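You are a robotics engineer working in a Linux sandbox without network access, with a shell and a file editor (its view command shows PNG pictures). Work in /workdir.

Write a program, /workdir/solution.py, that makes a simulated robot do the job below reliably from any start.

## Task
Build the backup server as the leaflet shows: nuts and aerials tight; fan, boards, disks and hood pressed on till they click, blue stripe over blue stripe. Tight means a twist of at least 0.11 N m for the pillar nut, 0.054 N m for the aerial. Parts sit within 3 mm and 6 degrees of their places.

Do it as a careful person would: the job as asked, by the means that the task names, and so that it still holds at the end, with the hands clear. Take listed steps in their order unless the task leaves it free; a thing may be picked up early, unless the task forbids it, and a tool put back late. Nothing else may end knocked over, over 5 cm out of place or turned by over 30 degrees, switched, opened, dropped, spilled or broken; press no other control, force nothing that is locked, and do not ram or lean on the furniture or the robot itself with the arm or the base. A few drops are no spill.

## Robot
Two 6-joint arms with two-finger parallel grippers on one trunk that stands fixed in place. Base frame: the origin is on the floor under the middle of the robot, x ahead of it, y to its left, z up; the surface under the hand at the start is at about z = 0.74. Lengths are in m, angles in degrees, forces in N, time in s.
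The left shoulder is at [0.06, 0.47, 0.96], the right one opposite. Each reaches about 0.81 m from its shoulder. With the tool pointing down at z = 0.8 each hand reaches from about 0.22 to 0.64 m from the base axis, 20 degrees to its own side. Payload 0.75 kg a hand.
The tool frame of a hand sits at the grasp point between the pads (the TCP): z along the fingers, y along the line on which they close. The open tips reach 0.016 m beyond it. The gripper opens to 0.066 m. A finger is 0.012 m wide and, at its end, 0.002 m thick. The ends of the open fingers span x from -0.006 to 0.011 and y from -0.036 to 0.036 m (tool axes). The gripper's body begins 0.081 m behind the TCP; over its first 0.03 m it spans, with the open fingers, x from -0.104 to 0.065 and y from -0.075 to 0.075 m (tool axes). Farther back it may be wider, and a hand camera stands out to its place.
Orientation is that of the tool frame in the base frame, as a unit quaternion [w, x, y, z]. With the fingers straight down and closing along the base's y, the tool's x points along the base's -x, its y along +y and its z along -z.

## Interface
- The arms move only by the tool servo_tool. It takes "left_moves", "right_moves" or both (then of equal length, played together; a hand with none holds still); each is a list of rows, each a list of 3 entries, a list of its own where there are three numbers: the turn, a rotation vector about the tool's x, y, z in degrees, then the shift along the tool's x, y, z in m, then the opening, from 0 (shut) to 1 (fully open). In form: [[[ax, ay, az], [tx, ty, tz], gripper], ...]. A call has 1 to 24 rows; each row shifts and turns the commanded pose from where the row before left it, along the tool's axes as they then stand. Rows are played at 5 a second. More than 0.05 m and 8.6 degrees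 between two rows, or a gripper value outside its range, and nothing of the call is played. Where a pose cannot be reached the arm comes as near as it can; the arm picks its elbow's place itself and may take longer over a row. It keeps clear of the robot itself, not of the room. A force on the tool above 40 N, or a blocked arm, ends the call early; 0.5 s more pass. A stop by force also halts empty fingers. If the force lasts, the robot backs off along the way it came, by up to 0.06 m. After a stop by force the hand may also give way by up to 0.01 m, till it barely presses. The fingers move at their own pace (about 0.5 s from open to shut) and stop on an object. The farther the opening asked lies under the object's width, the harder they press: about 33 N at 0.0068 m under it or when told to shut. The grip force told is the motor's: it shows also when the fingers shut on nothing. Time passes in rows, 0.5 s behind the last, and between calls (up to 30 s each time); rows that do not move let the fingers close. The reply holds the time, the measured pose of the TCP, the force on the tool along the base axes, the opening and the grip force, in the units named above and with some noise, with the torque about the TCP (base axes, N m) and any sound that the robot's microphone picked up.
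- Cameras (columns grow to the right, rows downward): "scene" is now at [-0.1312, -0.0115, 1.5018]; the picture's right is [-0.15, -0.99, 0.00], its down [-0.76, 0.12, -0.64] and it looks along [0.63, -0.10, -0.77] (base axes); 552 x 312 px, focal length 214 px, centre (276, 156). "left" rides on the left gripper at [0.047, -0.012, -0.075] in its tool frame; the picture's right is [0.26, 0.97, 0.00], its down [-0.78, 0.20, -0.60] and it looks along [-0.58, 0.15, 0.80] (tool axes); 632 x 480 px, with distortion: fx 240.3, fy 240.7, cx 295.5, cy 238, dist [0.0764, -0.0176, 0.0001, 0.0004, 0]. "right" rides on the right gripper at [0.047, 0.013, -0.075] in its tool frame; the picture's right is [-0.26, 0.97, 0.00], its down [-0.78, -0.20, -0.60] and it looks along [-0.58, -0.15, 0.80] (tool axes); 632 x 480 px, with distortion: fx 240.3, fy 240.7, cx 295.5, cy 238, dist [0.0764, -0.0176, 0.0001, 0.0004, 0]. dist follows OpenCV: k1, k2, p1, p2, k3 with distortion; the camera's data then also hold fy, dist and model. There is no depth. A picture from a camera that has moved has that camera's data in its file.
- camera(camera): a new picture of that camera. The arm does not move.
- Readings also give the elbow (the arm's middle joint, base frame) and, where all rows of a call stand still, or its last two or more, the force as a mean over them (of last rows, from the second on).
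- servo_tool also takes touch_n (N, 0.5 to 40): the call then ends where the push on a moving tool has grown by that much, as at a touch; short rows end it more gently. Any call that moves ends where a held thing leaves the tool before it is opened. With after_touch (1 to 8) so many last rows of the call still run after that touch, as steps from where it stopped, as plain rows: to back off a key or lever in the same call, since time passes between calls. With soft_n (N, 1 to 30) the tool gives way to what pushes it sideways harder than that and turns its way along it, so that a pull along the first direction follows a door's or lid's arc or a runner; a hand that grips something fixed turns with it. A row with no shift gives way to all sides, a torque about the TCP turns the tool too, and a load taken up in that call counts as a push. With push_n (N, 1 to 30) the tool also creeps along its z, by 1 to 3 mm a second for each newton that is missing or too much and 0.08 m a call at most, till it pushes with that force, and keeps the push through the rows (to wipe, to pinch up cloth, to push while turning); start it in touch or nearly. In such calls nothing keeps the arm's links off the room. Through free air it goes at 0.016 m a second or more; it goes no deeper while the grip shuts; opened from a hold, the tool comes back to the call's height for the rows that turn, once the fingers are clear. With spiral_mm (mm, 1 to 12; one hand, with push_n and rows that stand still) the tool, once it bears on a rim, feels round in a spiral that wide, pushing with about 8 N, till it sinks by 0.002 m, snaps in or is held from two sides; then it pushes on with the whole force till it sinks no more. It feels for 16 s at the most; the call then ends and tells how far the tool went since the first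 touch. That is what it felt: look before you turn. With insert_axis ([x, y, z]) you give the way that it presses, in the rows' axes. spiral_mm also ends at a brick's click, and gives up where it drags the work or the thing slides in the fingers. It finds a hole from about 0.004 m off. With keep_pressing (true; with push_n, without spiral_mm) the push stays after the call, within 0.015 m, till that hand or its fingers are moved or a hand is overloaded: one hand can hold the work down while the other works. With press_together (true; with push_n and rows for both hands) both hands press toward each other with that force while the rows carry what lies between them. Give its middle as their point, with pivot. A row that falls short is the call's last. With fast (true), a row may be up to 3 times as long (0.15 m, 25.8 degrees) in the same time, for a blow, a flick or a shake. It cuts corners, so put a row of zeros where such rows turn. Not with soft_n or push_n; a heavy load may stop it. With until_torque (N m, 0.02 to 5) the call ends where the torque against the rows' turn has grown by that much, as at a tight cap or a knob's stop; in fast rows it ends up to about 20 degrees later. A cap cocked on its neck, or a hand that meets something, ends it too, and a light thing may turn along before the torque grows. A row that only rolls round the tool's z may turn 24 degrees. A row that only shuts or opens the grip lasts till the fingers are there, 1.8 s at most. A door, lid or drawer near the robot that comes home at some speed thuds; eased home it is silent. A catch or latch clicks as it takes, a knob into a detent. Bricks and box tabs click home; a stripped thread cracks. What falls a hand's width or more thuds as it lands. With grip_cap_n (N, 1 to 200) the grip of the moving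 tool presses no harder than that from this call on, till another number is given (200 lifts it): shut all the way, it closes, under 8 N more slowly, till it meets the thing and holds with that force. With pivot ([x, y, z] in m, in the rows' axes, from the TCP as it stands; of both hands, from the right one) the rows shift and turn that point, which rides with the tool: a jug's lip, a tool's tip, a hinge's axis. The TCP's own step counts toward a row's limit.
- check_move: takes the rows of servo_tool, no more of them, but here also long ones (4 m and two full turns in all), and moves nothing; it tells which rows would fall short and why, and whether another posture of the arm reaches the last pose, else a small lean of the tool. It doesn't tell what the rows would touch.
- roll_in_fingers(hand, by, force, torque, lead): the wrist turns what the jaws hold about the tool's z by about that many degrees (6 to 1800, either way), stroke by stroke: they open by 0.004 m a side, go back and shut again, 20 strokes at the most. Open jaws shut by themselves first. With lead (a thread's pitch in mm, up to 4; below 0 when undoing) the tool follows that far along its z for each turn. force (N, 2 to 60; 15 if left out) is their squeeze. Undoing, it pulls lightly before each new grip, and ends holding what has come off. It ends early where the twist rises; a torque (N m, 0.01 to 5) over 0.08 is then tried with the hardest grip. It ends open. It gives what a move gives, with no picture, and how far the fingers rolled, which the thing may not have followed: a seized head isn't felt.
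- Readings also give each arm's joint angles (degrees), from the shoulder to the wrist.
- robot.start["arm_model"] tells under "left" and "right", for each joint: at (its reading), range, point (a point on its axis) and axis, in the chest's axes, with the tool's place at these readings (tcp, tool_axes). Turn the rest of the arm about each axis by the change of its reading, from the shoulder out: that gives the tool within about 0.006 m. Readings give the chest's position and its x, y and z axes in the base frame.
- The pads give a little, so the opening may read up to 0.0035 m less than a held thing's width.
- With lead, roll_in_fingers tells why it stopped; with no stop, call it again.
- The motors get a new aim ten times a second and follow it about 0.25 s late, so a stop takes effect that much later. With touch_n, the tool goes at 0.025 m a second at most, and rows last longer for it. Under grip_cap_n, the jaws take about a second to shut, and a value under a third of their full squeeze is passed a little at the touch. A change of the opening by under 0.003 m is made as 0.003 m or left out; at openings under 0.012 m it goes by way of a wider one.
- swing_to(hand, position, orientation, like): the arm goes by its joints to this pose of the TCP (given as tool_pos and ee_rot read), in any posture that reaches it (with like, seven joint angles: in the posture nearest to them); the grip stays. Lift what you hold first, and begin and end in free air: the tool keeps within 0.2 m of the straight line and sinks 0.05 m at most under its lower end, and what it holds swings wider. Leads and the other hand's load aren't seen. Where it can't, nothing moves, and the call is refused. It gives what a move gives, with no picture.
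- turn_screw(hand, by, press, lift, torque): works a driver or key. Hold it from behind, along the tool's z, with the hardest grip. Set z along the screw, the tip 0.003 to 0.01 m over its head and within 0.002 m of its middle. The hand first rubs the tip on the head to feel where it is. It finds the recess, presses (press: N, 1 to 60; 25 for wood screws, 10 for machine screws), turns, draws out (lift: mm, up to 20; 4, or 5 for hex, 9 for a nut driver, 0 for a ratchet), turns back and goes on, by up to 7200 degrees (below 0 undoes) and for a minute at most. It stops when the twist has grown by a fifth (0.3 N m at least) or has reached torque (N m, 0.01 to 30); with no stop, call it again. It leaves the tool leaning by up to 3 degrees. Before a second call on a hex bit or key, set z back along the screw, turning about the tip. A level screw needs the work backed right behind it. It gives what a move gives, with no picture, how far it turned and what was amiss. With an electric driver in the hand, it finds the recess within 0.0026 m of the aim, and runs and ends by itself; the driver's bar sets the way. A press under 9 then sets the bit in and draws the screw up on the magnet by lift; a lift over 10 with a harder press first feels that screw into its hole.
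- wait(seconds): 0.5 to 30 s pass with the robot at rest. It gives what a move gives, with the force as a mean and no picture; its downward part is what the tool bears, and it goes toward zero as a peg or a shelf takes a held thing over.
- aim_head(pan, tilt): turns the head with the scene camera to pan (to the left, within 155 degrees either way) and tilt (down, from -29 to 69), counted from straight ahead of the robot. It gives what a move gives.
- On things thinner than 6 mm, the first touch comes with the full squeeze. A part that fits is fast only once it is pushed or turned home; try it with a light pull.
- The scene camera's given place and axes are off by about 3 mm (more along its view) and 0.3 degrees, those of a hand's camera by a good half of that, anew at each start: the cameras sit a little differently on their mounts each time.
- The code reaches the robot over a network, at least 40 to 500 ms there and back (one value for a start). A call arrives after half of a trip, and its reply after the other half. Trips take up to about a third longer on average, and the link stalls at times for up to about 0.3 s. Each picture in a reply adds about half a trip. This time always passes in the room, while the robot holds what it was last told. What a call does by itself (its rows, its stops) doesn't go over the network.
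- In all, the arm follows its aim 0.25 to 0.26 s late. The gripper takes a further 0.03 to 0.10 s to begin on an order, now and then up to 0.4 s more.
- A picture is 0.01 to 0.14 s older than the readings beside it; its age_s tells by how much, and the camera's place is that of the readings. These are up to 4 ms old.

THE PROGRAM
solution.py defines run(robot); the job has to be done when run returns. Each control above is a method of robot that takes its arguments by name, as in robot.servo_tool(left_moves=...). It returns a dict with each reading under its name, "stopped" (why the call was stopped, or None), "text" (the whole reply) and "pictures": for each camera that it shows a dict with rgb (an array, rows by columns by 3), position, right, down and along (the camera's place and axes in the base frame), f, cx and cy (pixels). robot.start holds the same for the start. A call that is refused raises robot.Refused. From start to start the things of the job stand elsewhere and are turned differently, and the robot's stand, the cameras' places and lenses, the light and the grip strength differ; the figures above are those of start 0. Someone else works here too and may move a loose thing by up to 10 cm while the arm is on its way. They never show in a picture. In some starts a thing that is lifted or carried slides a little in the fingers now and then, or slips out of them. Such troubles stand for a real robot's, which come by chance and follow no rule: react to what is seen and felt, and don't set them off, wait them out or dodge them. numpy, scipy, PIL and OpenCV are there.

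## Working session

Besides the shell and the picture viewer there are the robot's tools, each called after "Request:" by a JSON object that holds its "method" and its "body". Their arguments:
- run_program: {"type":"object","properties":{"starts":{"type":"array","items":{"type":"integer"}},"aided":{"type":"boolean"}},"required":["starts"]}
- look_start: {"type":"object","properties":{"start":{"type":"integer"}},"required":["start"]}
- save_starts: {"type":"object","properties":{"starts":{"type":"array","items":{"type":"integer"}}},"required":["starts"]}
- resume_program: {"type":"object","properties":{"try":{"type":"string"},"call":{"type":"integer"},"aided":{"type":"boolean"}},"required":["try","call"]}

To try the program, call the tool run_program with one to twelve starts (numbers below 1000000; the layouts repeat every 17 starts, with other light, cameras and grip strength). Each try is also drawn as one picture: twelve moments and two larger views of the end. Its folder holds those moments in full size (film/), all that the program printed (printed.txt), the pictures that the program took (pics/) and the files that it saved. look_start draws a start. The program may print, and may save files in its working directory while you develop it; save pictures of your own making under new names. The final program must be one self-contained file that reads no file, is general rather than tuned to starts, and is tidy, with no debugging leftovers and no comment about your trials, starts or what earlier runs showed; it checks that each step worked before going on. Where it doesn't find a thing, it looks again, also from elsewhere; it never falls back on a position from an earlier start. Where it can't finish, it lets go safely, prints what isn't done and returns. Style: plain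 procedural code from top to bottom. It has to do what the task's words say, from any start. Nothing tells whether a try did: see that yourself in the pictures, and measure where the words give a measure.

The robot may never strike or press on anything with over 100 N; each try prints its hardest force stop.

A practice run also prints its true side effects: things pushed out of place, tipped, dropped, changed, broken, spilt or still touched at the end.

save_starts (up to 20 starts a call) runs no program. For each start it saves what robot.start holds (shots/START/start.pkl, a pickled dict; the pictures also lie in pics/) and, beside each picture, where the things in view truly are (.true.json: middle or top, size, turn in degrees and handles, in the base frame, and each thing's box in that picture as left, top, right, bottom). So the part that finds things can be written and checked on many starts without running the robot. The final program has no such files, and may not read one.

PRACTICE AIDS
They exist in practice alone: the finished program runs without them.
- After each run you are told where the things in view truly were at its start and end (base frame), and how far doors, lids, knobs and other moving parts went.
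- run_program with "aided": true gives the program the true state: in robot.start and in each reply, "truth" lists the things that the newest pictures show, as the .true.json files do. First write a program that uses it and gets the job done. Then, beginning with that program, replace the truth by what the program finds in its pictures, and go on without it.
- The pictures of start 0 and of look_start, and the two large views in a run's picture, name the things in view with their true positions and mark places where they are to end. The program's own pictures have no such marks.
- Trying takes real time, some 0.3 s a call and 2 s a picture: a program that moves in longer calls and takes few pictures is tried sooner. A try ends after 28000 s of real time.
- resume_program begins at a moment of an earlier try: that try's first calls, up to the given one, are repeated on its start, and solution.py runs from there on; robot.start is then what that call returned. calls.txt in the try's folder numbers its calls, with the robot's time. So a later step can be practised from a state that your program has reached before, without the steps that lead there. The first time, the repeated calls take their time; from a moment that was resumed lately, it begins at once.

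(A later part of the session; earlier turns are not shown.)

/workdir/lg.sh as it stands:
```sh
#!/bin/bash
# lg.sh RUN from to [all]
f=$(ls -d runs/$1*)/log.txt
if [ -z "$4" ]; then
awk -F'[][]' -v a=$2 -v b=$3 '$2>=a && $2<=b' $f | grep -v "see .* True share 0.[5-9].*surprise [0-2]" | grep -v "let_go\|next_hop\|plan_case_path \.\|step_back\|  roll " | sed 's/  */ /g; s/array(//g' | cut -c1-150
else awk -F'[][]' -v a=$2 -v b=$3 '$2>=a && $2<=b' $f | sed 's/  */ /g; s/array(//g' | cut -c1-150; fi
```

Request:
{"method": "run_program", "body": {"starts": [144,145,146,147,148,149,150,151,152,153,154,155], "aided": true}}

```text
start 144: the program ran to its end; ended at 1383 s after 837 calls; force stops 0; side effects: none; picture: runs/063_start144/film.png
truly, at the start (base frame, m): server case middle [0.551, 0.131, 0.757], turned -82.0 degrees; processor middle [0.315, 0.025, 0.764], turned -83.0 degrees; heat sink middle [0.363, 0.244, 0.753], turned -78.0 degrees; pillar nut middle [0.379, -0.088, 0.747], turned -18.0 degrees; cooling fan middle [0.374, 0.163, 0.746], turned -83.0 degrees; memory module middle [0.438, 0.399, 0.769], turned -87.0 degrees; memory module middle [0.44, 0.355, 0.769], turned -87.0 degrees; wireless card middle [0.376, 0.373, 0.77], turned -87.0 degrees; hard disk middle [0.555, 0.405, 0.789], turned -87.0 degrees; hard disk middle [0.557, 0.361, 0.789], turned -87.0 degrees; server hood middle [0.54, -0.095, 0.792], turned 0.0 degrees; aerial middle [0.332, -0.11, 0.796], turned -83.0 degrees; aerial middle [0.338, -0.155, 0.796], turned -83.0 degrees; peg holder middle [0.326, -0.061, 0.751], turned -83.0 degrees; slotted holder middle [0.489, 0.379, 0.754], turned -87.0 degrees; webcam middle [0.425, 0.525, 0.749],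 turned -6.0 degrees
truly, at the end (base frame, m): server hood middle [0.425, 0.124, 0.802], turned 19.0 degrees; aerial middle [0.337, 0.148, 0.882], turned -71.0 degrees; aerial middle [0.478, 0.198, 0.882], turned -71.0 degrees; webcam middle [0.425, 0.525, 0.749], turned -6.0 degrees; slotted holder middle [0.488, 0.379, 0.754], turned -87.0 degrees; brown pizza box left front ear middle [0.378, 0.681, 0.741], turned to -0.0 degrees (shut 90.0, open 0.0); brown pizza box inner wall middle [0.485, 0.624, 0.741], turned to -0.0 degrees (shut 90.0, open 0.0); usb hub middle [0.555, 0.53, 0.748], turned 5.0 degrees; brown pizza box wall top middle [0.485, 0.652, 0.741], turned to -0.0 degrees (shut 90.0, open 0.0); brown pizza box front wall middle [0.485, 0.681, 0.741], turned to -0.0 degrees (shut 90.0, open 0.0)
truly, parts that move: brown pizza box inner wall turns from 90 (shut) to 0 (open) degrees: -0 at the start, -0 to -0 on the way, -0 at the end; brown pizza box left front ear turns from 90 (shut) to 0 (open) degrees: -0 at the start, -0 to -0 on the way, -0 at the end; brown pizza box wall top turns from 90 (shut) to 0 (open) degrees: -0 at the start, -0 to -0 on the way, -0 at the end; brown pizza box front wall turns from 90 (shut) to 0 (open) degrees: -0 at the start, -0 to -0 on the way, -0 at the end
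[837] The server is built.

start 145: the program ran to its end; ended at 2389 s after 1333 calls; force stops 0; side effects: none; picture: runs/063_start145/film.png
truly, at the start (base frame, m): server case middle [0.487, 0.055, 0.757], turned -79.0 degrees; processor middle [0.308, -0.07, 0.764], turned -96.0 degrees; heat sink middle [0.302, 0.138, 0.753], turned -105.0 degrees; pillar nut middle [0.358, 0.041, 0.747], turned -159.0 degrees; pillar nut middle [0.243, 0.069, 0.753], turned -173.0 degrees; cooling fan middle [0.268, 0.045, 0.746], turned -111.0 degrees; memory module middle [0.34, 0.284, 0.769], turned -97.0 degrees; memory module middle [0.334, 0.241, 0.769], turned -97.0 degrees; wireless card middle [0.274, 0.27, 0.77], turned -97.0 degrees; hard disk middle [0.456, 0.271, 0.789], turned -97.0 degrees; hard disk middle [0.451, 0.227, 0.789], turned -97.0 degrees; server hood middle [0.47, -0.177, 0.792], turned 175.0 degrees; aerial middle [0.294, -0.207, 0.796], turned -96.0 degrees; aerial middle [0.29, -0.251, 0.796], turned -96.0 degrees; peg holder middle [0.299, -0.157, 0.751], turned -96.0 degrees; slotted holder middle [0.386, 0.257, 0.754], turned -97.0 degrees
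truly, at the end (base frame, m): server case middle [0.374, 0.08, 0.757], turned -106.0 degrees; heat sink middle [0.384, 0.111, 0.775], turned -106.0 degrees; pillar nut middle [0.341, 0.124, 0.783], turned 67.0 degrees; pillar nut middle [0.425, 0.099, 0.783], turned 87.0 degrees; cooling fan middle [0.384, 0.111, 0.79], turned -106.0 degrees; memory module middle [0.396, 0.156, 0.767], turned -106.0 degrees; memory module middle [0.356, 0.074, 0.763], turned -106.0 degrees; wireless card middle [0.34, 0.16, 0.768], turned -106.0 degrees; hard disk middle [0.456, 0.27, 0.789], turned -97.0 degrees; hard disk middle [0.451, 0.227, 0.789], turned -97.0 degrees; server hood middle [0.47, -0.177, 0.792], turned 175.0 degrees; aerial middle [0.294, -0.207, 0.796], turned -96.0 degrees; aerial middle [0.29, -0.251, 0.796], turned -96.0 degrees; webcam middle [0.375, 0.425, 0.749], turned -6.0 degrees; brown pizza box left front ear middle [0.328, 0.581, 0.741], turned to -0.0 degrees (shut 90.0, open 0.0); brown pizza box inner wall middle [0.435, 0.524, 0.741], turned to -0.0 degrees (shut 90.0, open 0.0)
truly, parts that move: brown pizza box left front ear turns from 90 (shut) to 0 (open) degrees: -0 at the start, -0 to -0 on the way, -0 at the end; brown pizza box inner wall turns from 90 (shut) to 0 (open) degrees: -0 at the start, -0 to -0 on the way, -0 at the end
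[719] Setback with the memory 2: the memory 2 does not go in
[770] Setback with the memory 2: the memory 2 does not go home
[889] Setback with the memory 2: the memory 2 does not go home
[1045] Setback with the memory 2: the memory 2 does not go in
[1169] Setback with the memory 2: the memory 2 is not where it was
[1225] Setback with the memory 2: nowhere to be seen: memory 2
[1279] Setback with the memory 2: nowhere to be seen: memory 2
[1333] Setback with the memory 2: nowhere to be seen: memory 2
ABORT too many setbacks

start 146: the program ran to its end; ended at 493 s after 273 calls; force stops 0; side effects: none; picture: runs/063_start146/film.png
truly, at the start (base frame, m): server case middle [0.449, 0.006, 0.757], turned 0.0 degrees; processor middle [0.233, -0.073, 0.764], turned -80.0 degrees; heat sink middle [0.255, 0.1, 0.753], turned 95.0 degrees; pillar nut middle [0.54, -0.119, 0.747], turned 69.0 degrees; cooling fan middle [0.24, 0.018, 0.746], turned 142.0 degrees; memory module middle [0.336, 0.235, 0.769], turned -95.0 degrees; memory module middle [0.333, 0.191, 0.769], turned -95.0 degrees; wireless card middle [0.271, 0.218, 0.77], turned -95.0 degrees; hard disk middle [0.453, 0.226, 0.789], turned -95.0 degrees; hard disk middle [0.449, 0.182, 0.789], turned -95.0 degrees; server hood middle [0.404, -0.201, 0.792], turned 102.0 degrees; aerial middle [0.255, -0.208, 0.796], turned -80.0 degrees; aerial middle [0.263, -0.252, 0.796], turned -80.0 degrees; slotted holder middle [0.384, 0.209, 0.754], turned -95.0 degrees; peg holder middle [0.247, -0.159, 0.751], turned -80.0 degrees; webcam middle [0.325, 0.375, 0.749], turned -6.0 degrees
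truly, at the end (base frame, m): server case middle [0.357, 0.016, 0.757], turned 17.0 degrees; heat sink middle [0.325, 0.005, 0.775], turned -163.0 degrees; cooling fan middle [0.211, 0.006, 0.746], turned -180.0 degrees; memory module middle [0.336, 0.235, 0.769], turned -95.0 degrees; memory module middle [0.333, 0.191, 0.769], turned -95.0 degrees; wireless card middle [0.271, 0.218, 0.77], turned -95.0 degrees; hard disk middle [0.453, 0.226, 0.789], turned -95.0 degrees; hard disk middle [0.449, 0.182, 0.789], turned -95.0 degrees; server hood middle [0.404, -0.201, 0.792], turned 102.0 degrees; aerial middle [0.281, -0.235, 0.796], turned -71.0 degrees; aerial middle [0.296, -0.277, 0.796], turned -71.0 degrees; slotted holder middle [0.384, 0.209, 0.754], turned -95.0 degrees; peg holder middle [0.265, -0.187, 0.751], turned -71.0 degrees; leaflet middle [0.684, 0.037, 0.873], turned -89.0 degrees; webcam middle [0.325, 0.375, 0.749], turned -6.0 degrees; usb hub middle [0.455, 0.38, 0.748], turned 5.0 degrees
truly, parts that move: brown pizza box left front ear turns from 90 (shut) to 0 (open) degrees: -0 at the start, -0 to -0 on the way, -0 at the end; brown pizza box inner wall turns from 90 (shut) to 0 (open) degrees: -0 at the start, -0 to -0 on the way, -0 at the end; brown pizza box wall top turns from 90 (shut) to 0 (open) degrees: -0 at the start, -0 to -0 on the way, -0 at the end
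[163] Setback with the nut 1: the nut 1 is not where it was
[193] Setback with the nut 1: no grip leads the nut 1 to its seat
[204] Setback with the nut 1: the case is not where it was
[237] Setback with the nut 1: no grip leads the nut 1 to its seat
[256] Setback with the nut 1: no grip leads the nut 1 to its seat
[256] Setback with the nut 1: no grip leads the nut 1 to its seat
[273] Setback with the nut 1: no grip leads the nut 1 to its seat
[273] Setback with the nut 1: no grip leads the nut 1 to its seat
ABORT too many setbacks

start 147: the program ran to its end; ended at 1500 s after 902 calls; force stops 0; side effects: none; picture: runs/063_start147/film.png
truly, at the start (base frame, m): server case middle [0.526, 0.024, 0.757], turned -92.0 degrees; processor middle [0.3, -0.076, 0.764], turned -87.0 degrees; heat sink middle [0.3, 0.107, 0.753], turned -88.0 degrees; pillar nut middle [0.272, 0.22, 0.747], turned 148.0 degrees; pillar nut middle [0.237, 0.202, 0.747], turned -156.0 degrees; cooling fan middle [0.311, -0.007, 0.746], turned -86.0 degrees; memory module middle [0.401, 0.262, 0.769], turned -79.0 degrees; memory module middle [0.41, 0.219, 0.769], turned -79.0 degrees; wireless card middle [0.344, 0.228, 0.77], turned -79.0 degrees; hard disk middle [0.516, 0.284, 0.789], turned -79.0 degrees; hard disk middle [0.525, 0.241, 0.789], turned -79.0 degrees; server hood middle [0.48, -0.185, 0.792], turned -1.0 degrees; aerial middle [0.307, -0.213, 0.796], turned -87.0 degrees; aerial middle [0.31, -0.258, 0.796], turned -87.0 degrees; slotted holder middle [0.454, 0.25, 0.754], turned -79.0 degrees; webcam middle [0.375, 0.425, 0.749], turned -6.0 degrees
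truly, at the end (base frame, m): server case middle [0.337, 0.036, 0.757], turned 156.0 degrees; server hood middle [0.337, 0.036, 0.802], turned 155.0 degrees; aerial middle [0.384, -0.043, 0.882], turned 36.0 degrees; aerial middle [0.248, 0.02, 0.882], turned 59.0 degrees; webcam middle [0.376, 0.425, 0.749], turned -6.0 degrees; brown pizza box left front ear middle [0.328, 0.581, 0.741], turned to -0.0 degrees (shut 90.0, open 0.0); brown pizza box inner wall middle [0.435, 0.524, 0.741], turned to -0.0 degrees (shut 90.0, open 0.0); brown pizza box wall top middle [0.435, 0.552, 0.741], turned to -0.0 degrees (shut 90.0, open 0.0); brown pizza box front wall middle [0.435, 0.581, 0.741], turned to -0.0 degrees (shut 90.0, open 0.0); usb hub middle [0.505, 0.43, 0.748], turned 5.0 degrees; brown pizza box left side middle [0.328, 0.688, 0.741], turned to -0.0 degrees (shut 90.0, open 0.0); brown pizza box middle [0.435, 0.688, 0.741], turned 0.0 degrees; slotted holder middle [0.454, 0.25, 0.754], turned -79.0 degrees; brown pizza box right front ear middle [0.542, 0.581, 0.741], turned to -0.0 degrees (shut 90.0, open 0.0); peg holder middle [0.302, -0.163, 0.751], turned -88.0 degrees; brown pizza box left back ear middle [0.328, 0.795, 0.741], turned to 0.0 degrees (shut 90.0, open 0.0)
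truly, parts that move: brown pizza box left front ear turns from 90 (shut) to 0 (open) degrees: -0 at the start, -0 to -0 on the way, -0 at the end; brown pizza box inner wall turns from 90 (shut) to 0 (open) degrees: -0 at the start, -0 to -0 on the way, -0 at the end; brown pizza box wall top turns from 90 (shut) to 0 (open) degrees: -0 at the start, -0 to -0 on the way, -0 at the end; brown pizza box front wall turns from 90 (shut) to 0 (open) degrees: -0 at the start, -0 to -0 on the way, -0 at the end; brown pizza box left side turns from 90 (shut) to 0 (open) degrees: -0 at the start, -0 to -0 on the way, -0 at the end; brown pizza box right front ear turns from 90 (shut) to 0 (open) degrees: -0 at the start, -0 to -0 on the way, -0 at the end; brown pizza box left back ear turns from 90 (shut) to 0 (open) degrees: 0 at the start, 0 to 0 on the way, 0 at the end
[346] Setback with the nut 2: the nut 2 is not where it was
[902] The server is built.

start 148: the program ran to its end; ended at 1548 s after 946 calls; force stops 0; side effects: none; picture: runs/063_start148/film.png
truly, at the start (base frame, m): server case middle [0.492, 0.134, 0.757], turned -85.0 degrees; processor middle [0.306, 0.035, 0.764], turned -86.0 degrees; heat sink middle [0.267, 0.197, 0.753], turned -176.0 degrees; pillar nut middle [0.339, 0.163, 0.747], turned 179.0 degrees; pillar nut middle [0.238, 0.071, 0.747], turned 48.0 degrees; cooling fan middle [0.363, 0.129, 0.746], turned 173.0 degrees; memory module middle [0.394, 0.339, 0.769], turned -78.0 degrees; memory module middle [0.403, 0.296, 0.769], turned -78.0 degrees; wireless card middle [0.337, 0.304, 0.77], turned -78.0 degrees; hard disk middle [0.509, 0.363, 0.789], turned -78.0 degrees; hard disk middle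 [0.518, 0.319, 0.789], turned -78.0 degrees; server hood middle [0.475, -0.072, 0.792], turned 6.0 degrees; aerial middle [0.316, -0.101, 0.796], turned -86.0 degrees; aerial middle [0.319, -0.146, 0.796], turned -86.0 degrees; slotted holder middle [0.447, 0.327, 0.754], turned -78.0 degrees; webcam middle [0.375, 0.525, 0.749], turned -6.0 degrees
truly, at the end (base frame, m): server case middle [0.427, 0.156, 0.757], turned 26.0 degrees; server hood middle [0.427, 0.156, 0.802], turned 26.0 degrees; aerial middle [0.336, 0.169, 0.882], turned -63.0 degrees; aerial middle [0.471, 0.236, 0.882], turned 86.0 degrees; webcam middle [0.375, 0.525, 0.749], turned -6.0 degrees; slotted holder middle [0.447, 0.328, 0.754], turned -78.0 degrees; brown pizza box left front ear middle [0.328, 0.681, 0.741], turned to -0.0 degrees (shut 90.0, open 0.0); brown pizza box inner wall middle [0.435, 0.624, 0.741], turned to -0.0 degrees (shut 90.0, open 0.0); usb hub middle [0.505, 0.53, 0.748], turned 5.0 degrees; brown pizza box wall top middle [0.435, 0.652, 0.741], turned to -0.0 degrees (shut 90.0, open 0.0); brown pizza box front wall middle [0.435, 0.681, 0.741], turned to -0.0 degrees (shut 90.0, open 0.0); brown pizza box left side middle [0.328, 0.788, 0.741], turned to -0.0 degrees (shut 90.0, open 0.0); brown pizza box right front ear middle [0.542, 0.681, 0.741], turned to -0.0 degrees (shut 90.0, open 0.0)
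truly, parts that move: brown pizza box left front ear turns from 90 (shut) to 0 (open) degrees: -0 at the start, -0 to -0 on the way, -0 at the end; brown pizza box inner wall turns from 90 (shut) to 0 (open) degrees: -0 at the start, -0 to -0 on the way, -0 at the end; brown pizza box wall top turns from 90 (shut) to 0 (open) degrees: -0 at the start, -0 to -0 on the way, -0 at the end; brown pizza box front wall turns from 90 (shut) to 0 (open) degrees: -0 at the start, -0 to -0 on the way, -0 at the end; brown pizza box left side turns from 90 (shut) to 0 (open) degrees: -0 at the start, -0 to -0 on the way, -0 at the end; brown pizza box right front ear turns from 90 (shut) to 0 (open) degrees: -0 at the start, -0 to -0 on the way, -0 at the end
[654] Setback with the hood: the hood is not where it was
[946] The server is built.

start 149: the program ran to its end; ended at 1903 s after 1097 calls; force stops 0; side effects: none; picture: runs/063_start149/film.png
truly, at the start (base frame, m): server case middle [0.523, 0.093, 0.757], turned -89.0 degrees; processor middle [0.329, 0.008, 0.764], turned -90.0 degrees; heat sink middle [0.339, 0.149, 0.753], turned 20.0 degrees; pillar nut middle [0.417, 0.046, 0.747], turned -6.0 degrees; pillar nut middle [0.64, 0.035, 0.747], turned -137.0 degrees; cooling fan middle [0.533, 0.368, 0.746], turned -159.0 degrees; memory module middle [0.46, 0.296, 0.769], turned -90.0 degrees; memory module middle [0.459, 0.252, 0.769], turned -90.0 degrees; wireless card middle [0.397, 0.275, 0.77], turned -90.0 degrees; hard disk middle [0.577, 0.296, 0.789], turned -90.0 degrees; hard disk middle [0.576, 0.252, 0.789], turned -90.0 degrees; server hood middle [0.517, -0.133, 0.792], turned 6.0 degrees; aerial middle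 [0.329, -0.129, 0.796], turned -90.0 degrees; aerial middle [0.329, -0.174, 0.796], turned -90.0 degrees; slotted holder middle [0.509, 0.274, 0.754], turned -90.0 degrees; peg holder middle [0.329, -0.079, 0.751], turned -90.0 degrees
truly, at the end (base frame, m): server case middle [0.456, 0.079, 0.757], turned 28.0 degrees; server hood middle [0.456, 0.079, 0.802], turned 28.0 degrees; aerial middle [0.365, 0.089, 0.882], turned 71.0 degrees; aerial middle [0.497, 0.161, 0.882], turned -57.0 degrees; webcam middle [0.425, 0.475, 0.749], turned -6.0 degrees; brown pizza box left front ear middle [0.378, 0.631, 0.741], turned to -0.0 degrees (shut 90.0, open 0.0); brown pizza box inner wall middle [0.485, 0.574, 0.741], turned to -0.0 degrees (shut 90.0, open 0.0); brown pizza box wall top middle [0.485, 0.602, 0.741], turned to -0.0 degrees (shut 90.0, open 0.0); brown pizza box front wall middle [0.485, 0.631, 0.741], turned to -0.0 degrees (shut 90.0, open 0.0); usb hub middle [0.555, 0.48, 0.748], turned 5.0 degrees; brown pizza box left side middle [0.378, 0.738, 0.741], turned to -0.0 degrees (shut 90.0, open 0.0); slotted holder middle [0.509, 0.274, 0.754], turned -90.0 degrees
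truly, parts that move: brown pizza box left front ear turns from 90 (shut) to 0 (open) degrees: -0 at the start, -0 to -0 on the way, -0 at the end; brown pizza box inner wall turns from 90 (shut) to 0 (open) degrees: -0 at the start, -0 to -0 on the way, -0 at the end; brown pizza box wall top turns from 90 (shut) to 0 (open) degrees: -0 at the start, -0 to -0 on the way, -0 at the end; brown pizza box front wall turns from 90 (shut) to 0 (open) degrees: -0 at the start, -0 to -0 on the way, -0 at the end; brown pizza box left side turns from 90 (shut) to 0 (open) degrees: -0 at the start, -0 to -0 on the way, -0 at the end
[57] Setback with the processor: the nut 1 is not where it was
[1097] The server is built.

start 150: the program ran to its end; ended at 1404 s after 831 calls; force stops 0; side effects: none; picture: runs/063_start150/film.png
truly, at the start (base frame, m): server case middle [0.512, 0.005, 0.757], turned -101.0 degrees; processor middle [0.339, -0.114, 0.764], turned -96.0 degrees; heat sink middle [0.393, 0.303, 0.753], turned 91.0 degrees; pillar nut middle [0.385, 0.069, 0.747], turned 178.0 degrees; pillar nut middle [0.291, 0.157, 0.747], turned 172.0 degrees; cooling fan middle [0.368, 0.031, 0.746], turned -115.0 degrees; memory module middle [0.454, 0.213, 0.769], turned -91.0 degrees; memory module middle [0.453, 0.169, 0.769], turned -91.0 degrees; wireless card middle [0.391, 0.192, 0.77], turned -91.0 degrees; hard disk middle [0.571, 0.21, 0.789], turned -91.0 degrees; hard disk middle [0.57, 0.166, 0.789], turned -91.0 degrees; server hood middle [0.495, -0.243, 0.792], turned -5.0 degrees; aerial middle [0.326, -0.25, 0.796], turned -96.0 degrees; aerial middle [0.322, -0.295, 0.796], turned -96.0 degrees; peg holder middle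 [0.331, -0.2, 0.751], turned -96.0 degrees; slotted holder middle [0.503, 0.19, 0.754], turned -91.0 degrees
truly, at the end (base frame, m): server case middle [0.36, 0.045, 0.757], turned -97.0 degrees; server hood middle [0.36, 0.045, 0.802], turned -97.0 degrees; aerial middle [0.421, 0.113, 0.882], turned 112.0 degrees; aerial middle [0.402, -0.036, 0.882], turned 23.0 degrees; brown pizza box left front ear middle [0.378, 0.531, 0.741], turned to -0.0 degrees (shut 90.0, open 0.0); webcam middle [0.425, 0.375, 0.749], turned -6.0 degrees; brown pizza box left side middle [0.378, 0.638, 0.741], turned to -0.0 degrees (shut 90.0, open 0.0); brown pizza box inner wall middle [0.485, 0.474, 0.741], turned to -0.0 degrees (shut 90.0, open 0.0); brown pizza box wall top middle [0.485, 0.502, 0.741], turned to -0.0 degrees (shut 90.0, open 0.0); brown pizza box front wall middle [0.485, 0.531, 0.741], turned to -0.0 degrees (shut 90.0, open 0.0); brown pizza box middle [0.485, 0.638, 0.741], turned 0.0 degrees; peg holder middle [0.33, -0.2, 0.751], turned -96.0 degrees; usb hub middle [0.555, 0.38, 0.748], turned 5.0 degrees; brown pizza box left back ear middle [0.378, 0.745, 0.741], turned to 0.0 degrees (shut 90.0, open 0.0); brown pizza box right front ear middle [0.592, 0.531, 0.741], turned to -0.0 degrees (shut 90.0, open 0.0)
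truly, parts that move: brown pizza box left front ear turns from 90 (shut) to 0 (open) degrees: -0 at the start, -0 to -0 on the way, -0 at the end; brown pizza box inner wall turns from 90 (shut) to 0 (open) degrees: -0 at the start, -0 to -0 on the way, -0 at the end; brown pizza box left side turns from 90 (shut) to 0 (open) degrees: -0 at the start, -0 to -0 on the way, -0 at the end; brown pizza box wall top turns from 90 (shut) to 0 (open) degrees: -0 at the start, -0 to -0 on the way, -0 at the end; brown pizza box front wall turns from 90 (shut) to 0 (open) degrees: -0 at the start, -0 to -0 on the way, -0 at the end; brown pizza box left back ear turns from 90 (shut) to 0 (open) degrees: 0 at the start, 0 to 0 on the way, 0 at the end; brown pizza box right front ear turns from 90 (shut) to 0 (open) degrees: -0 at the start, -0 to -0 on the way, -0 at the end
[831] The server is built.

start 151: the program ran to its end; ended at 1486 s after 873 calls; force stops 0; side effects: none; picture: runs/063_start151/film.png
truly, at the start (base frame, m): server case middle [0.539, 0.049, 0.757], turned -113.0 degrees; processor middle [0.378, -0.056, 0.764], turned -90.0 degrees; heat sink middle [0.348, 0.127, 0.753], turned -82.0 degrees; pillar nut middle [0.307, -0.177, 0.747], turned -124.0 degrees; pillar nut middle [0.339, 0.022, 0.747], turned -111.0 degrees; cooling fan middle [0.315, 0.305, 0.746], turned 151.0 degrees; memory module middle [0.455, 0.274, 0.769], turned -75.0 degrees; memory module middle [0.467, 0.232, 0.769], turned -75.0 degrees; wireless card middle [0.4, 0.237, 0.77], turned -75.0 degrees; hard disk middle [0.569, 0.304, 0.789], turned -75.0 degrees; hard disk middle [0.58, 0.261, 0.789], turned -75.0 degrees; server hood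 middle [0.55, -0.173, 0.792], turned -2.0 degrees; aerial middle [0.379, -0.193, 0.796], turned -90.0 degrees; aerial middle [0.38, -0.238, 0.796], turned -90.0 degrees; peg holder middle [0.379, -0.143, 0.751], turned -90.0 degrees; slotted holder middle [0.509, 0.266, 0.754], turned -75.0 degrees
truly, at the end (base frame, m): server case middle [0.357, 0.075, 0.757], turned -1.0 degrees; server hood middle [0.357, 0.075, 0.802], turned -1.0 degrees; aerial middle [0.283, 0.129, 0.882], turned 103.0 degrees; aerial middle [0.433, 0.125, 0.882], turned 14.0 degrees; webcam middle [0.425, 0.425, 0.749], turned -6.0 degrees; brown pizza box left front ear middle [0.378, 0.581, 0.741], turned to -0.0 degrees (shut 90.0, open 0.0); brown pizza box inner wall middle [0.485, 0.524, 0.741], turned to -0.0 degrees (shut 90.0, open 0.0); brown pizza box front wall middle [0.485, 0.581, 0.741], turned to -0.0 degrees (shut 90.0, open 0.0); brown pizza box left side middle [0.378, 0.688, 0.741], turned to -0.0 degrees (shut 90.0, open 0.0); usb hub middle [0.555, 0.43, 0.748], turned 5.0 degrees; slotted holder middle [0.509, 0.265, 0.754], turned -75.0 degrees; brown pizza box middle [0.485, 0.688, 0.741], turned 0.0 degrees; brown pizza box right front ear middle [0.592, 0.581, 0.741], turned to -0.0 degrees (shut 90.0, open 0.0); peg holder middle [0.379, -0.143, 0.751], turned -90.0 degrees
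truly, parts that move: brown pizza box left front ear turns from 90 (shut) to 0 (open) degrees: -0 at the start, -0 to -0 on the way, -0 at the end; brown pizza box inner wall turns from 90 (shut) to 0 (open) degrees: -0 at the start, -0 to -0 on the way, -0 at the end; brown pizza box front wall turns from 90 (shut) to 0 (open) degrees: -0 at the start, -0 to -0 on the way, -0 at the end; brown pizza box wall top turns from 90 (shut) to 0 (open) degrees: -0 at the start, -0 to -0 on the way, -0 at the end; brown pizza box left side turns from 90 (shut) to 0 (open) degrees: -0 at the start, -0 to -0 on the way, -0 at the end; brown pizza box right front ear turns from 90 (shut) to 0 (open) degrees: -0 at the start, -0 to -0 on the way, -0 at the end
[873] The server is built.

start 152: the program ran to its end; ended at 1445 s after 851 calls; force stops 0; side effects: none; picture: runs/063_start152/film.png
truly, at the start (base frame, m): server case middle [0.478, 0.073, 0.757], turned -81.0 degrees; processor middle [0.304, 0.021, 0.764], turned -90.0 degrees; heat sink middle [0.317, 0.16, 0.753], turned -90.0 degrees; pillar nut middle [0.232, 0.072, 0.747], turned 163.0 degrees; pillar nut middle [0.236, 0.128, 0.747], turned -118.0 degrees; cooling fan middle [0.301, 0.368, 0.746], turned -30.0 degrees; memory module middle [0.389, 0.283, 0.769], turned -89.0 degrees; memory module middle [0.389, 0.239, 0.769], turned -89.0 degrees; wireless card middle [0.326, 0.26, 0.77], turned -89.0 degrees; hard disk middle [0.506, 0.284, 0.789], turned -89.0 degrees; hard disk middle [0.506, 0.24, 0.789], turned -89.0 degrees; server hood middle [0.462, -0.14, 0.792], turned 1.0 degrees; aerial middle [0.304, -0.116, 0.796], turned -90.0 degrees; aerial middle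 [0.305, -0.161, 0.796], turned -90.0 degrees; peg holder middle [0.304, -0.066, 0.751], turned -90.0 degrees; webcam middle [0.375, 0.475, 0.749], turned -6.0 degrees
truly, at the end (base frame, m): server case middle [0.424, 0.084, 0.757], turned 11.0 degrees; server hood middle [0.424, 0.084, 0.802], turned 11.0 degrees; aerial middle [0.341, 0.121, 0.882], turned 71.0 degrees; aerial middle [0.488, 0.149, 0.882], turned -3.0 degrees; webcam middle [0.375, 0.475, 0.749], turned -6.0 degrees; brown pizza box left front ear middle [0.328, 0.631, 0.741], turned to -0.0 degrees (shut 90.0, open 0.0); brown pizza box inner wall middle [0.435, 0.574, 0.741], turned to -0.0 degrees (shut 90.0, open 0.0); brown pizza box wall top middle [0.435, 0.602, 0.741], turned to -0.0 degrees (shut 90.0, open 0.0); usb hub middle [0.505, 0.48, 0.748], turned 5.0 degrees; brown pizza box front wall middle [0.435, 0.631, 0.741], turned to -0.0 degrees (shut 90.0, open 0.0); slotted holder middle [0.438, 0.261, 0.754], turned -89.0 degrees; brown pizza box left side middle [0.328, 0.738, 0.741], turned to -0.0 degrees (shut 90.0, open 0.0); brown pizza box right front ear middle [0.542, 0.631, 0.741], turned to -0.0 degrees (shut 90.0, open 0.0); brown pizza box middle [0.435, 0.738, 0.741], turned 0.0 degrees
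truly, parts that move: brown pizza box left front ear turns from 90 (shut) to 0 (open) degrees: -0 at the start, -0 to -0 on the way, -0 at the end; brown pizza box inner wall turns from 90 (shut) to 0 (open) degrees: -0 at the start, -0 to -0 on the way, -0 at the end; brown pizza box wall top turns from 90 (shut) to 0 (open) degrees: -0 at the start, -0 to -0 on the way, -0 at the end; brown pizza box front wall turns from 90 (shut) to 0 (open) degrees: -0 at the start, -0 to -0 on the way, -0 at the end; brown pizza box left side turns from 90 (shut) to 0 (open) degrees: -0 at the start, -0 to -0 on the way, -0 at the end; brown pizza box right front ear turns from 90 (shut) to 0 (open) degrees: -0 at the start, -0 to -0 on the way, -0 at the end
[851] The server is built.

start 153: the program crashed; ended at 730 s after 436 calls; force stops 0; side effects: none; picture: runs/063_start153/film.png
truly, at the start (base frame, m): server case middle [0.513, -0.009, 0.757], turned -96.0 degrees; processor middle [0.313, -0.097, 0.764], turned -91.0 degrees; heat sink middle [0.309, 0.056, 0.753], turned -94.0 degrees; pillar nut middle [0.382, -0.076, 0.747], turned 24.0 degrees; pillar nut middle [0.234, -0.302, 0.747], turned -164.0 degrees; cooling fan middle [0.331, -0.012, 0.746], turned -92.0 degrees; memory module middle [0.359, 0.196, 0.769], turned -85.0 degrees; memory module middle [0.363, 0.153, 0.769], turned -85.0 degrees; wireless card middle [0.298, 0.17, 0.77], turned -85.0 degrees; hard disk middle [0.476, 0.206, 0.789], turned -85.0 degrees; hard disk middle [0.479, 0.162, 0.789], turned -85.0 degrees; server hood middle [0.461, -0.218, 0.792], turned -2.0 degrees; aerial middle [0.312, -0.234, 0.796], turned -91.0 degrees; aerial middle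 [0.311, -0.279, 0.796], turned -91.0 degrees; slotted holder middle [0.41, 0.178, 0.754], turned -85.0 degrees; peg holder middle [0.312, -0.184, 0.751], turned -91.0 degrees
truly, at the end (base frame, m): server case middle [0.315, 0.035, 0.757], turned 179.0 degrees; processor middle [0.37, -0.011, 0.755], turned -173.0 degrees; heat sink middle [0.312, 0.297, 0.753], turned -90.0 degrees; pillar nut middle [0.241, 0.153, 0.757], turned 74.0 degrees; pillar nut middle [0.234, -0.302, 0.747], turned -164.0 degrees; cooling fan middle [0.432, 0.294, 0.746], turned 180.0 degrees; memory module middle [0.359, 0.196, 0.769], turned -85.0 degrees; memory module middle [0.363, 0.153, 0.769], turned -85.0 degrees; wireless card middle [0.298, 0.17, 0.77], turned -85.0 degrees; hard disk middle [0.476, 0.206, 0.789], turned -85.0 degrees; hard disk middle [0.479, 0.162, 0.789], turned -85.0 degrees; server hood middle [0.461, -0.218, 0.792], turned -2.0 degrees; aerial middle [0.312, -0.234, 0.796], turned -91.0 degrees; aerial middle [0.311, -0.279, 0.796], turned -91.0 degrees; brown pizza box left front ear middle [0.328, 0.531, 0.741], turned to -0.0 degrees (shut 90.0, open 0.0); webcam middle [0.375, 0.375, 0.749], turned -6.0 degrees
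truly, parts that move: brown pizza box left front ear turns from 90 (shut) to 0 (open) degrees: -0 at the start, -0 to -0 on the way, -0 at the end; brown pizza box inner wall turns from 90 (shut) to 0 (open) degrees: -0 at the start, -0 to -0 on the way, -0 at the end
[178] Setback with the processor: the processor is not where it was
[219] Setback with the processor: the processor is not where it was
[258] Setback with the processor: the processor is not where it was
[296] Setback with the processor: the processor is not where it was
[334] Setback with the processor: the processor is not where it was
[374] Setback with the processor: the processor is not where it was
[408] Setback with the processor: the processor is not where it was
Traceback (most recent call last):
  File "solution.py", line 2706, in run
    try: _run(r)
         ~~~~^^^
  File "solution.py", line 2594, in run
    while undone and build_in(undone[0]):
                     ~~~~~~~~^^^^^^^^^^^
  File "solution.py", line 2691, in build_in
    t=time.time(); c=_N[0]; r=_build_in(n); log('BUILT',n,r,'calls',_N[0]-c,'real %.0f'%(time.time()-t),truth(n)); save('done '+n); return r
                              ~~~~~~~~~^^^
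  File "solution.py", line 2560, in build_in
    bring_case(names)
    ~~~~~~~~~~^^^^^^^
  File "solution.py", line 2205, in bring_case
    path = plan_case_path(names, stay_toll)
  File "solution.py", line 2655, in g
    log(fname,*[d(x) for x in a]); t=time.time(); r=f(*a,**k)
                                                    ~^^^^^^^^
  File "solution.py", line 1911, in plan_case_path
    in_way[free] += footprint_room("case", poses[free], np.where(covered(name, 0.016), 0.0, 1.0)) == 0
                    ~~~~~~~~~~~~~~^^^^^^^^^^^^^^^^^^^^^^^^^^^^^^^^^^^^^^^^^^^^^^^^^^^^^^^^^^^^^^^
  File "solution.py", line 1792, in footprint_room
    steps[2] = steps[2][:1] if poses[..., 2, 2].min() > 0.99 else steps[2]
                               ~~~~~~~~~~~~~~~~~~~~^^
ValueError: zero-size array to reduction operation minimum which has no identity

start 154: the program ran to its end; ended at 1720 s after 996 calls; force stops 0; side effects: none; picture: runs/063_start154/film.png
truly, at the start (base frame, m): server case middle [0.557, -0.017, 0.757], turned -83.0 degrees; processor middle [0.338, -0.078, 0.764], turned -98.0 degrees; heat sink middle [0.387, 0.008, 0.753], turned -95.0 degrees; pillar nut middle [0.323, -0.147, 0.761], turned 60.0 degrees; pillar nut middle [0.353, -0.249, 0.747], turned -175.0 degrees; cooling fan middle [0.372, 0.125, 0.746], turned -19.0 degrees; memory module middle [0.462, 0.257, 0.769], turned -95.0 degrees; memory module middle [0.458, 0.213, 0.769], turned -95.0 degrees; wireless card middle [0.397, 0.24, 0.77], turned -95.0 degrees; hard disk middle [0.578, 0.247, 0.789], turned -95.0 degrees; hard disk middle [0.575, 0.203, 0.789], turned -95.0 degrees; server hood middle [0.524, -0.247, 0.792], turned 2.0 degrees;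 aerial middle [0.319, -0.214, 0.796], turned -98.0 degrees; aerial middle [0.312, -0.258, 0.796], turned -98.0 degrees; peg holder middle [0.326, -0.164, 0.751], turned -98.0 degrees; slotted holder middle [0.509, 0.231, 0.754], turned -95.0 degrees
truly, at the end (base frame, m): server case middle [0.321, 0.052, 0.757], turned 90.0 degrees; server hood middle [0.321, 0.052, 0.802], turned 90.0 degrees; aerial middle [0.27, -0.023, 0.882], turned 31.0 degrees; aerial middle [0.269, 0.127, 0.882], turned 60.0 degrees; brown pizza box left front ear middle [0.378, 0.531, 0.741], turned to -0.0 degrees (shut 90.0, open 0.0); webcam middle [0.425, 0.375, 0.749], turned -6.0 degrees; brown pizza box left side middle [0.378, 0.638, 0.741], turned to -0.0 degrees (shut 90.0, open 0.0); brown pizza box inner wall middle [0.485, 0.474, 0.741], turned to -0.0 degrees (shut 90.0, open 0.0); brown pizza box wall top middle [0.485, 0.502, 0.741], turned to -0.0 degrees (shut 90.0, open 0.0); brown pizza box front wall middle [0.485, 0.531, 0.741], turned to -0.0 degrees (shut 90.0, open 0.0); brown pizza box middle [0.485, 0.638, 0.741], turned 0.0 degrees; usb hub middle [0.555, 0.38, 0.748], turned 5.0 degrees; brown pizza box left back ear middle [0.378, 0.745, 0.741], turned to 0.0 degrees (shut 90.0, open 0.0); peg holder middle [0.325, -0.166, 0.751], turned -98.0 degrees; brown pizza box right front ear middle [0.592, 0.531, 0.741], turned to -0.0 degrees (shut 90.0, open 0.0); slotted holder middle [0.509, 0.231, 0.754], turned -95.0 degrees
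truly, parts that move: brown pizza box left front ear turns from 90 (shut) to 0 (open) degrees: -0 at the start, -0 to -0 on the way, -0 at the end; brown pizza box left side turns from 90 (shut) to 0 (open) degrees: -0 at the start, -0 to -0 on the way, -0 at the end; brown pizza box inner wall turns from 90 (shut) to 0 (open) degrees: -0 at the start, -0 to -0 on the way, -0 at the end; brown pizza box wall top turns from 90 (shut) to 0 (open) degrees: -0 at the start, -0 to -0 on the way, -0 at the end; brown pizza box front wall turns from 90 (shut) to 0 (open) degrees: -0 at the start, -0 to -0 on the way, -0 at the end; brown pizza box left back ear turns from 90 (shut) to 0 (open) degrees: 0 at the start, 0 to 0 on the way, 0 at the end; brown pizza box right front ear turns from 90 (shut) to 0 (open) degrees: -0 at the start, -0 to -0 on the way, -0 at the end
[996] The server is built.

start 155: the program ran to its end; ended at 1699 s after 920 calls; force stops 0; side effects: none; picture: runs/063_start155/film.png
truly, at the start (base frame, m): server case middle [0.599, 0.05, 0.757], turned 0.0 degrees; processor middle [0.357, -0.026, 0.764], turned -88.0 degrees; heat sink middle [0.442, 0.122, 0.753], turned -6.0 degrees; pillar nut middle [0.338, 0.152, 0.747], turned -118.0 degrees; cooling fan middle [0.365, 0.057, 0.746], turned 8.0 degrees; memory module middle [0.487, 0.291, 0.769], turned -84.0 degrees; memory module middle [0.492, 0.247, 0.769], turned -84.0 degrees; wireless card middle [0.427, 0.263, 0.77], turned -84.0 degrees; hard disk middle [0.604, 0.302, 0.789], turned -84.0 degrees; hard disk middle [0.608, 0.258, 0.789], turned -84.0 degrees; server hood middle [0.569, -0.158, 0.792], turned -23.0 degrees; aerial middle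 [0.361, -0.163, 0.796], turned -88.0 degrees; aerial middle [0.363, -0.208, 0.796], turned -88.0 degrees; peg holder middle [0.36, -0.113, 0.751], turned -88.0 degrees; slotted holder middle [0.539, 0.274, 0.754], turned -84.0 degrees; webcam middle [0.475, 0.425, 0.749], turned -6.0 degrees
truly, at the end (base frame, m): server case middle [0.514, -0.113, 0.757], turned 122.0 degrees; server hood middle [0.514, -0.113, 0.802], turned 122.0 degrees; aerial middle [0.51, -0.205, 0.882], turned 107.0 degrees; aerial middle [0.43, -0.077, 0.882], turned 17.0 degrees; brown pizza box left front ear middle [0.428, 0.581, 0.741], turned to -0.0 degrees (shut 90.0, open 0.0); webcam middle [0.475, 0.425, 0.749], turned -6.0 degrees; brown pizza box inner wall middle [0.535, 0.524, 0.741], turned to -0.0 degrees (shut 90.0, open 0.0); brown pizza box left side middle [0.428, 0.688, 0.741], turned to -0.0 degrees (shut 90.0, open 0.0); brown pizza box wall top middle [0.535, 0.552, 0.741], turned to -0.0 degrees (shut 90.0, open 0.0); brown pizza box front wall middle [0.535, 0.581, 0.741], turned to -0.0 degrees (shut 90.0, open 0.0); slotted holder middle [0.538, 0.274, 0.754], turned -84.0 degrees; usb hub middle [0.605, 0.43, 0.748], turned 5.0 degrees
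truly, parts that move: brown pizza box left front ear turns from 90 (shut) to 0 (open) degrees: -0 at the start, -0 to -0 on the way, -0 at the end; brown pizza box inner wall turns from 90 (shut) to 0 (open) degrees: -0 at the start, -0 to -0 on the way, -0 at the end; brown pizza box wall top turns from 90 (shut) to 0 (open) degrees: -0 at the start, -0 to -0 on the way, -0 at the end; brown pizza box left side turns from 90 (shut) to 0 (open) degrees: -0 at the start, -0 to -0 on the way, -0 at the end; brown pizza box front wall turns from 90 (shut) to 0 (open) degrees: -0 at the start, -0 to -0 on the way, -0 at the end
[203] Setback with the nut 1: the nut 1 is not where it was
[920] The server is built.
```

```bash
cd /workdir && ./lg.sh 063_start145 630 800 | grep -v "see \|held" | sed 's/ T \[.*//' | head -90
```

```text
[632] push to 3.6 2N -> [0.3 2.8 7.1] [ 0.5 -0.4 0.1] F [-6.1 6.4 8. ]
[634] square_up left
[645] square_up done 14s [ 0.3 0. 10.2 0. -0.2 0. ]
[645] line_up left [13 0 12 0 0] 0.0101 True
[655] WATCH memory 2 [-0.8 0.3 39.2 -0.2 0. -0. ] -> [-1. 1.7 39.5 -0.1 0. 0. ]
[658] line_up done 20s [ 0.3 0. 10.3 0. -0.2 0. ]
[659] push to 3.6 2N -> [1.3 1.4 7.2] [ 0.4 -0.3 -0.2] F [-2.9 1.9 9.2]
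[662] push to 3.6 2N -> [0.6 4.6 7.4] [ 0.6 -0.3 -0.1] F [-1.7 1.5 8.2]
[667] push to 3.6 2N -> [ 0.4 -3.1 6.6] [ 0.2 -0.3 0.1] F [-2.2 1.8 8.1]
[671] square_up left
[682] square_up done 13s [ 0.3 0. 10. 0. -0.2 0. ]
[682] line_up left [13 0 12 0 0] 0.0101 True
[692] WATCH memory 2 [ 0.2 0.1 40.3 0. 0.1 0. ] -> [-0.7 1.6 39.9 0.1 0.1 0.2]
[696] line_up done 19s [ 0.3 0. 10. 0. -0.2 0. ]
[697] push to 3.6 2N -> [1.7 1.2 7.3] [ 0.4 -0.3 -0.1] F [-3.7 1.6 11.8]
[701] push to 3.6 2N -> [ 0.9 -1.9 7.2] [ 0.4 -0.2 -0.1] F [-3.7 5.5 9.1]
[705] push to 3.6 2N -> [0.3 4.4 7.4] [ 0.4 -0.4 0.3] F [-2.3 2.5 8.1]
[708] square_up left
[719] square_up done 13s [ 0.3 0. 9.8 0. -0.2 0. ]
[719] PRINT Setback with the memory 2: the memory 2 does not go in
[719] CHECKPOINT setback1 call 719
[720] line_up left [13 0 12 0 0] 0.0101 True
[730] WATCH memory 2 [-1.1 2.4 39.4 -0. 0.3 -0.2] -> [-1.6 3.5 39.1 0.1 0.3 -0.1]
[734] line_up done 21s [ 0.3 0. 9.8 0. -0.2 0. ]
[735] push to 3.6 2N -> [1.3 1.4 7.3] [ 0.4 -0.4 -0. ] F [-2.3 4.5 9. ]
[740] push to 3.6 2N -> [0.7 1.7 6.9] [ 0.4 -0.2 -0.1] F [ 0.4 -0.6 10. ]
[744] push to 3.6 2N -> [-0.3 -2.9 5. ] [ 0.1 -0.2 -0.3] F [-1.5 -1.6 9.7]
[745] push to 0.0 3N -> [ 0.5 -3.2 4.3] [ 0.2 0.2 -0.1] F [-7.3 9.6 12.1]
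[746] push to 0.0 3N -> [ 0.3 -3.9 3.6] [ 0. 0.1 -0.2] F [-1.1 1.1 12.2]
[747] push to 0.0 3N -> [ 0.4 -3.9 3.6] [-0.1 -0.1 -0.2] F [-6.6 7.2 10.5]
[748] push to 0.0 5N -> [ 0.2 -3.8 3.4] [-0. 0. -0.1] F [-6. 4.6 14.8]
[749] push to 0.0 8N -> [ 0.2 -3.8 3.4] [-0. -0. -0.1] F [-2.3 2.1 17.9]
[750] push to 0.0 9N -> [ 0.3 -3.7 3.4] [-0. -0. -0.1] F [-5.9 4.6 17.2]
[751] push to 0.0 14N -> [ 0.2 -3.6 3.3] [-0. 0. -0.1] F [-4. 3.6 21.4]
[752] push to 0.0 19N -> [ 0.1 -3.5 3.3] [ 0. -0. -0.1] F [-1.5 0.6 26.6]
[753] push to 0.0 24N -> [-0. -3.3 3.1] [ 0. -0. -0.1] F [-2.9 1.3 28.2]
[755] push to 0.0 14N -> [-0.3 -2.5 3.3] [ 0.1 -0.1 0.3] F [-3.6 2.3 20.7]
[756] push to 0.0 24N -> [-0.4 -2.5 3.2] [ 0.2 -0. -0.2] F [ 0. 0.5 28.5]
[757] push to 0.0 29N -> [-0.7 -2.5 2.6] [ 0.1 0. -0.2] F [-4.7 3.8 29.7]
[758] push to 0.0 33N -> [-0.8 -2.4 2.1] [ 0.2 -0. 0. ] F [-1.6 5. 32.3]
[759] square_up left
[770] square_up done 13s [ 0.3 0. 6.9 0. -0.2 0. ]
[770] PRINT Setback with the memory 2: the memory 2 does not go home
[770] CHECKPOINT setback2 call 770
[771] line_up left [13 0 12 0 0] 0.0101 True
[780] WATCH memory 2 [-0.6 1.9 39.3 0.3 0. -0. ] -> [-1.4 3.4 39.5 0.4 0. 0. ]
[783] line_up done 21s [ 0.3 0. 6.9 0. -0.2 0. ]
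[784] push to 3.6 2N -> [0.6 1.1 7.6] [ 0.3 -0.2 -0. ] F [-2. 3.1 10. ]
[789] push to 3.6 2N -> [0.7 2.8 7.6] [ 0.3 -0.3 0.1] F [ 1.4 -1.8 10.6]
[792] push to 3.6 2N -> [ 0.8 -1.1 7.5] [ 0.3 -0.3 -0. ] F [-3.6 2.2 6.9]
[795] square_up left
```

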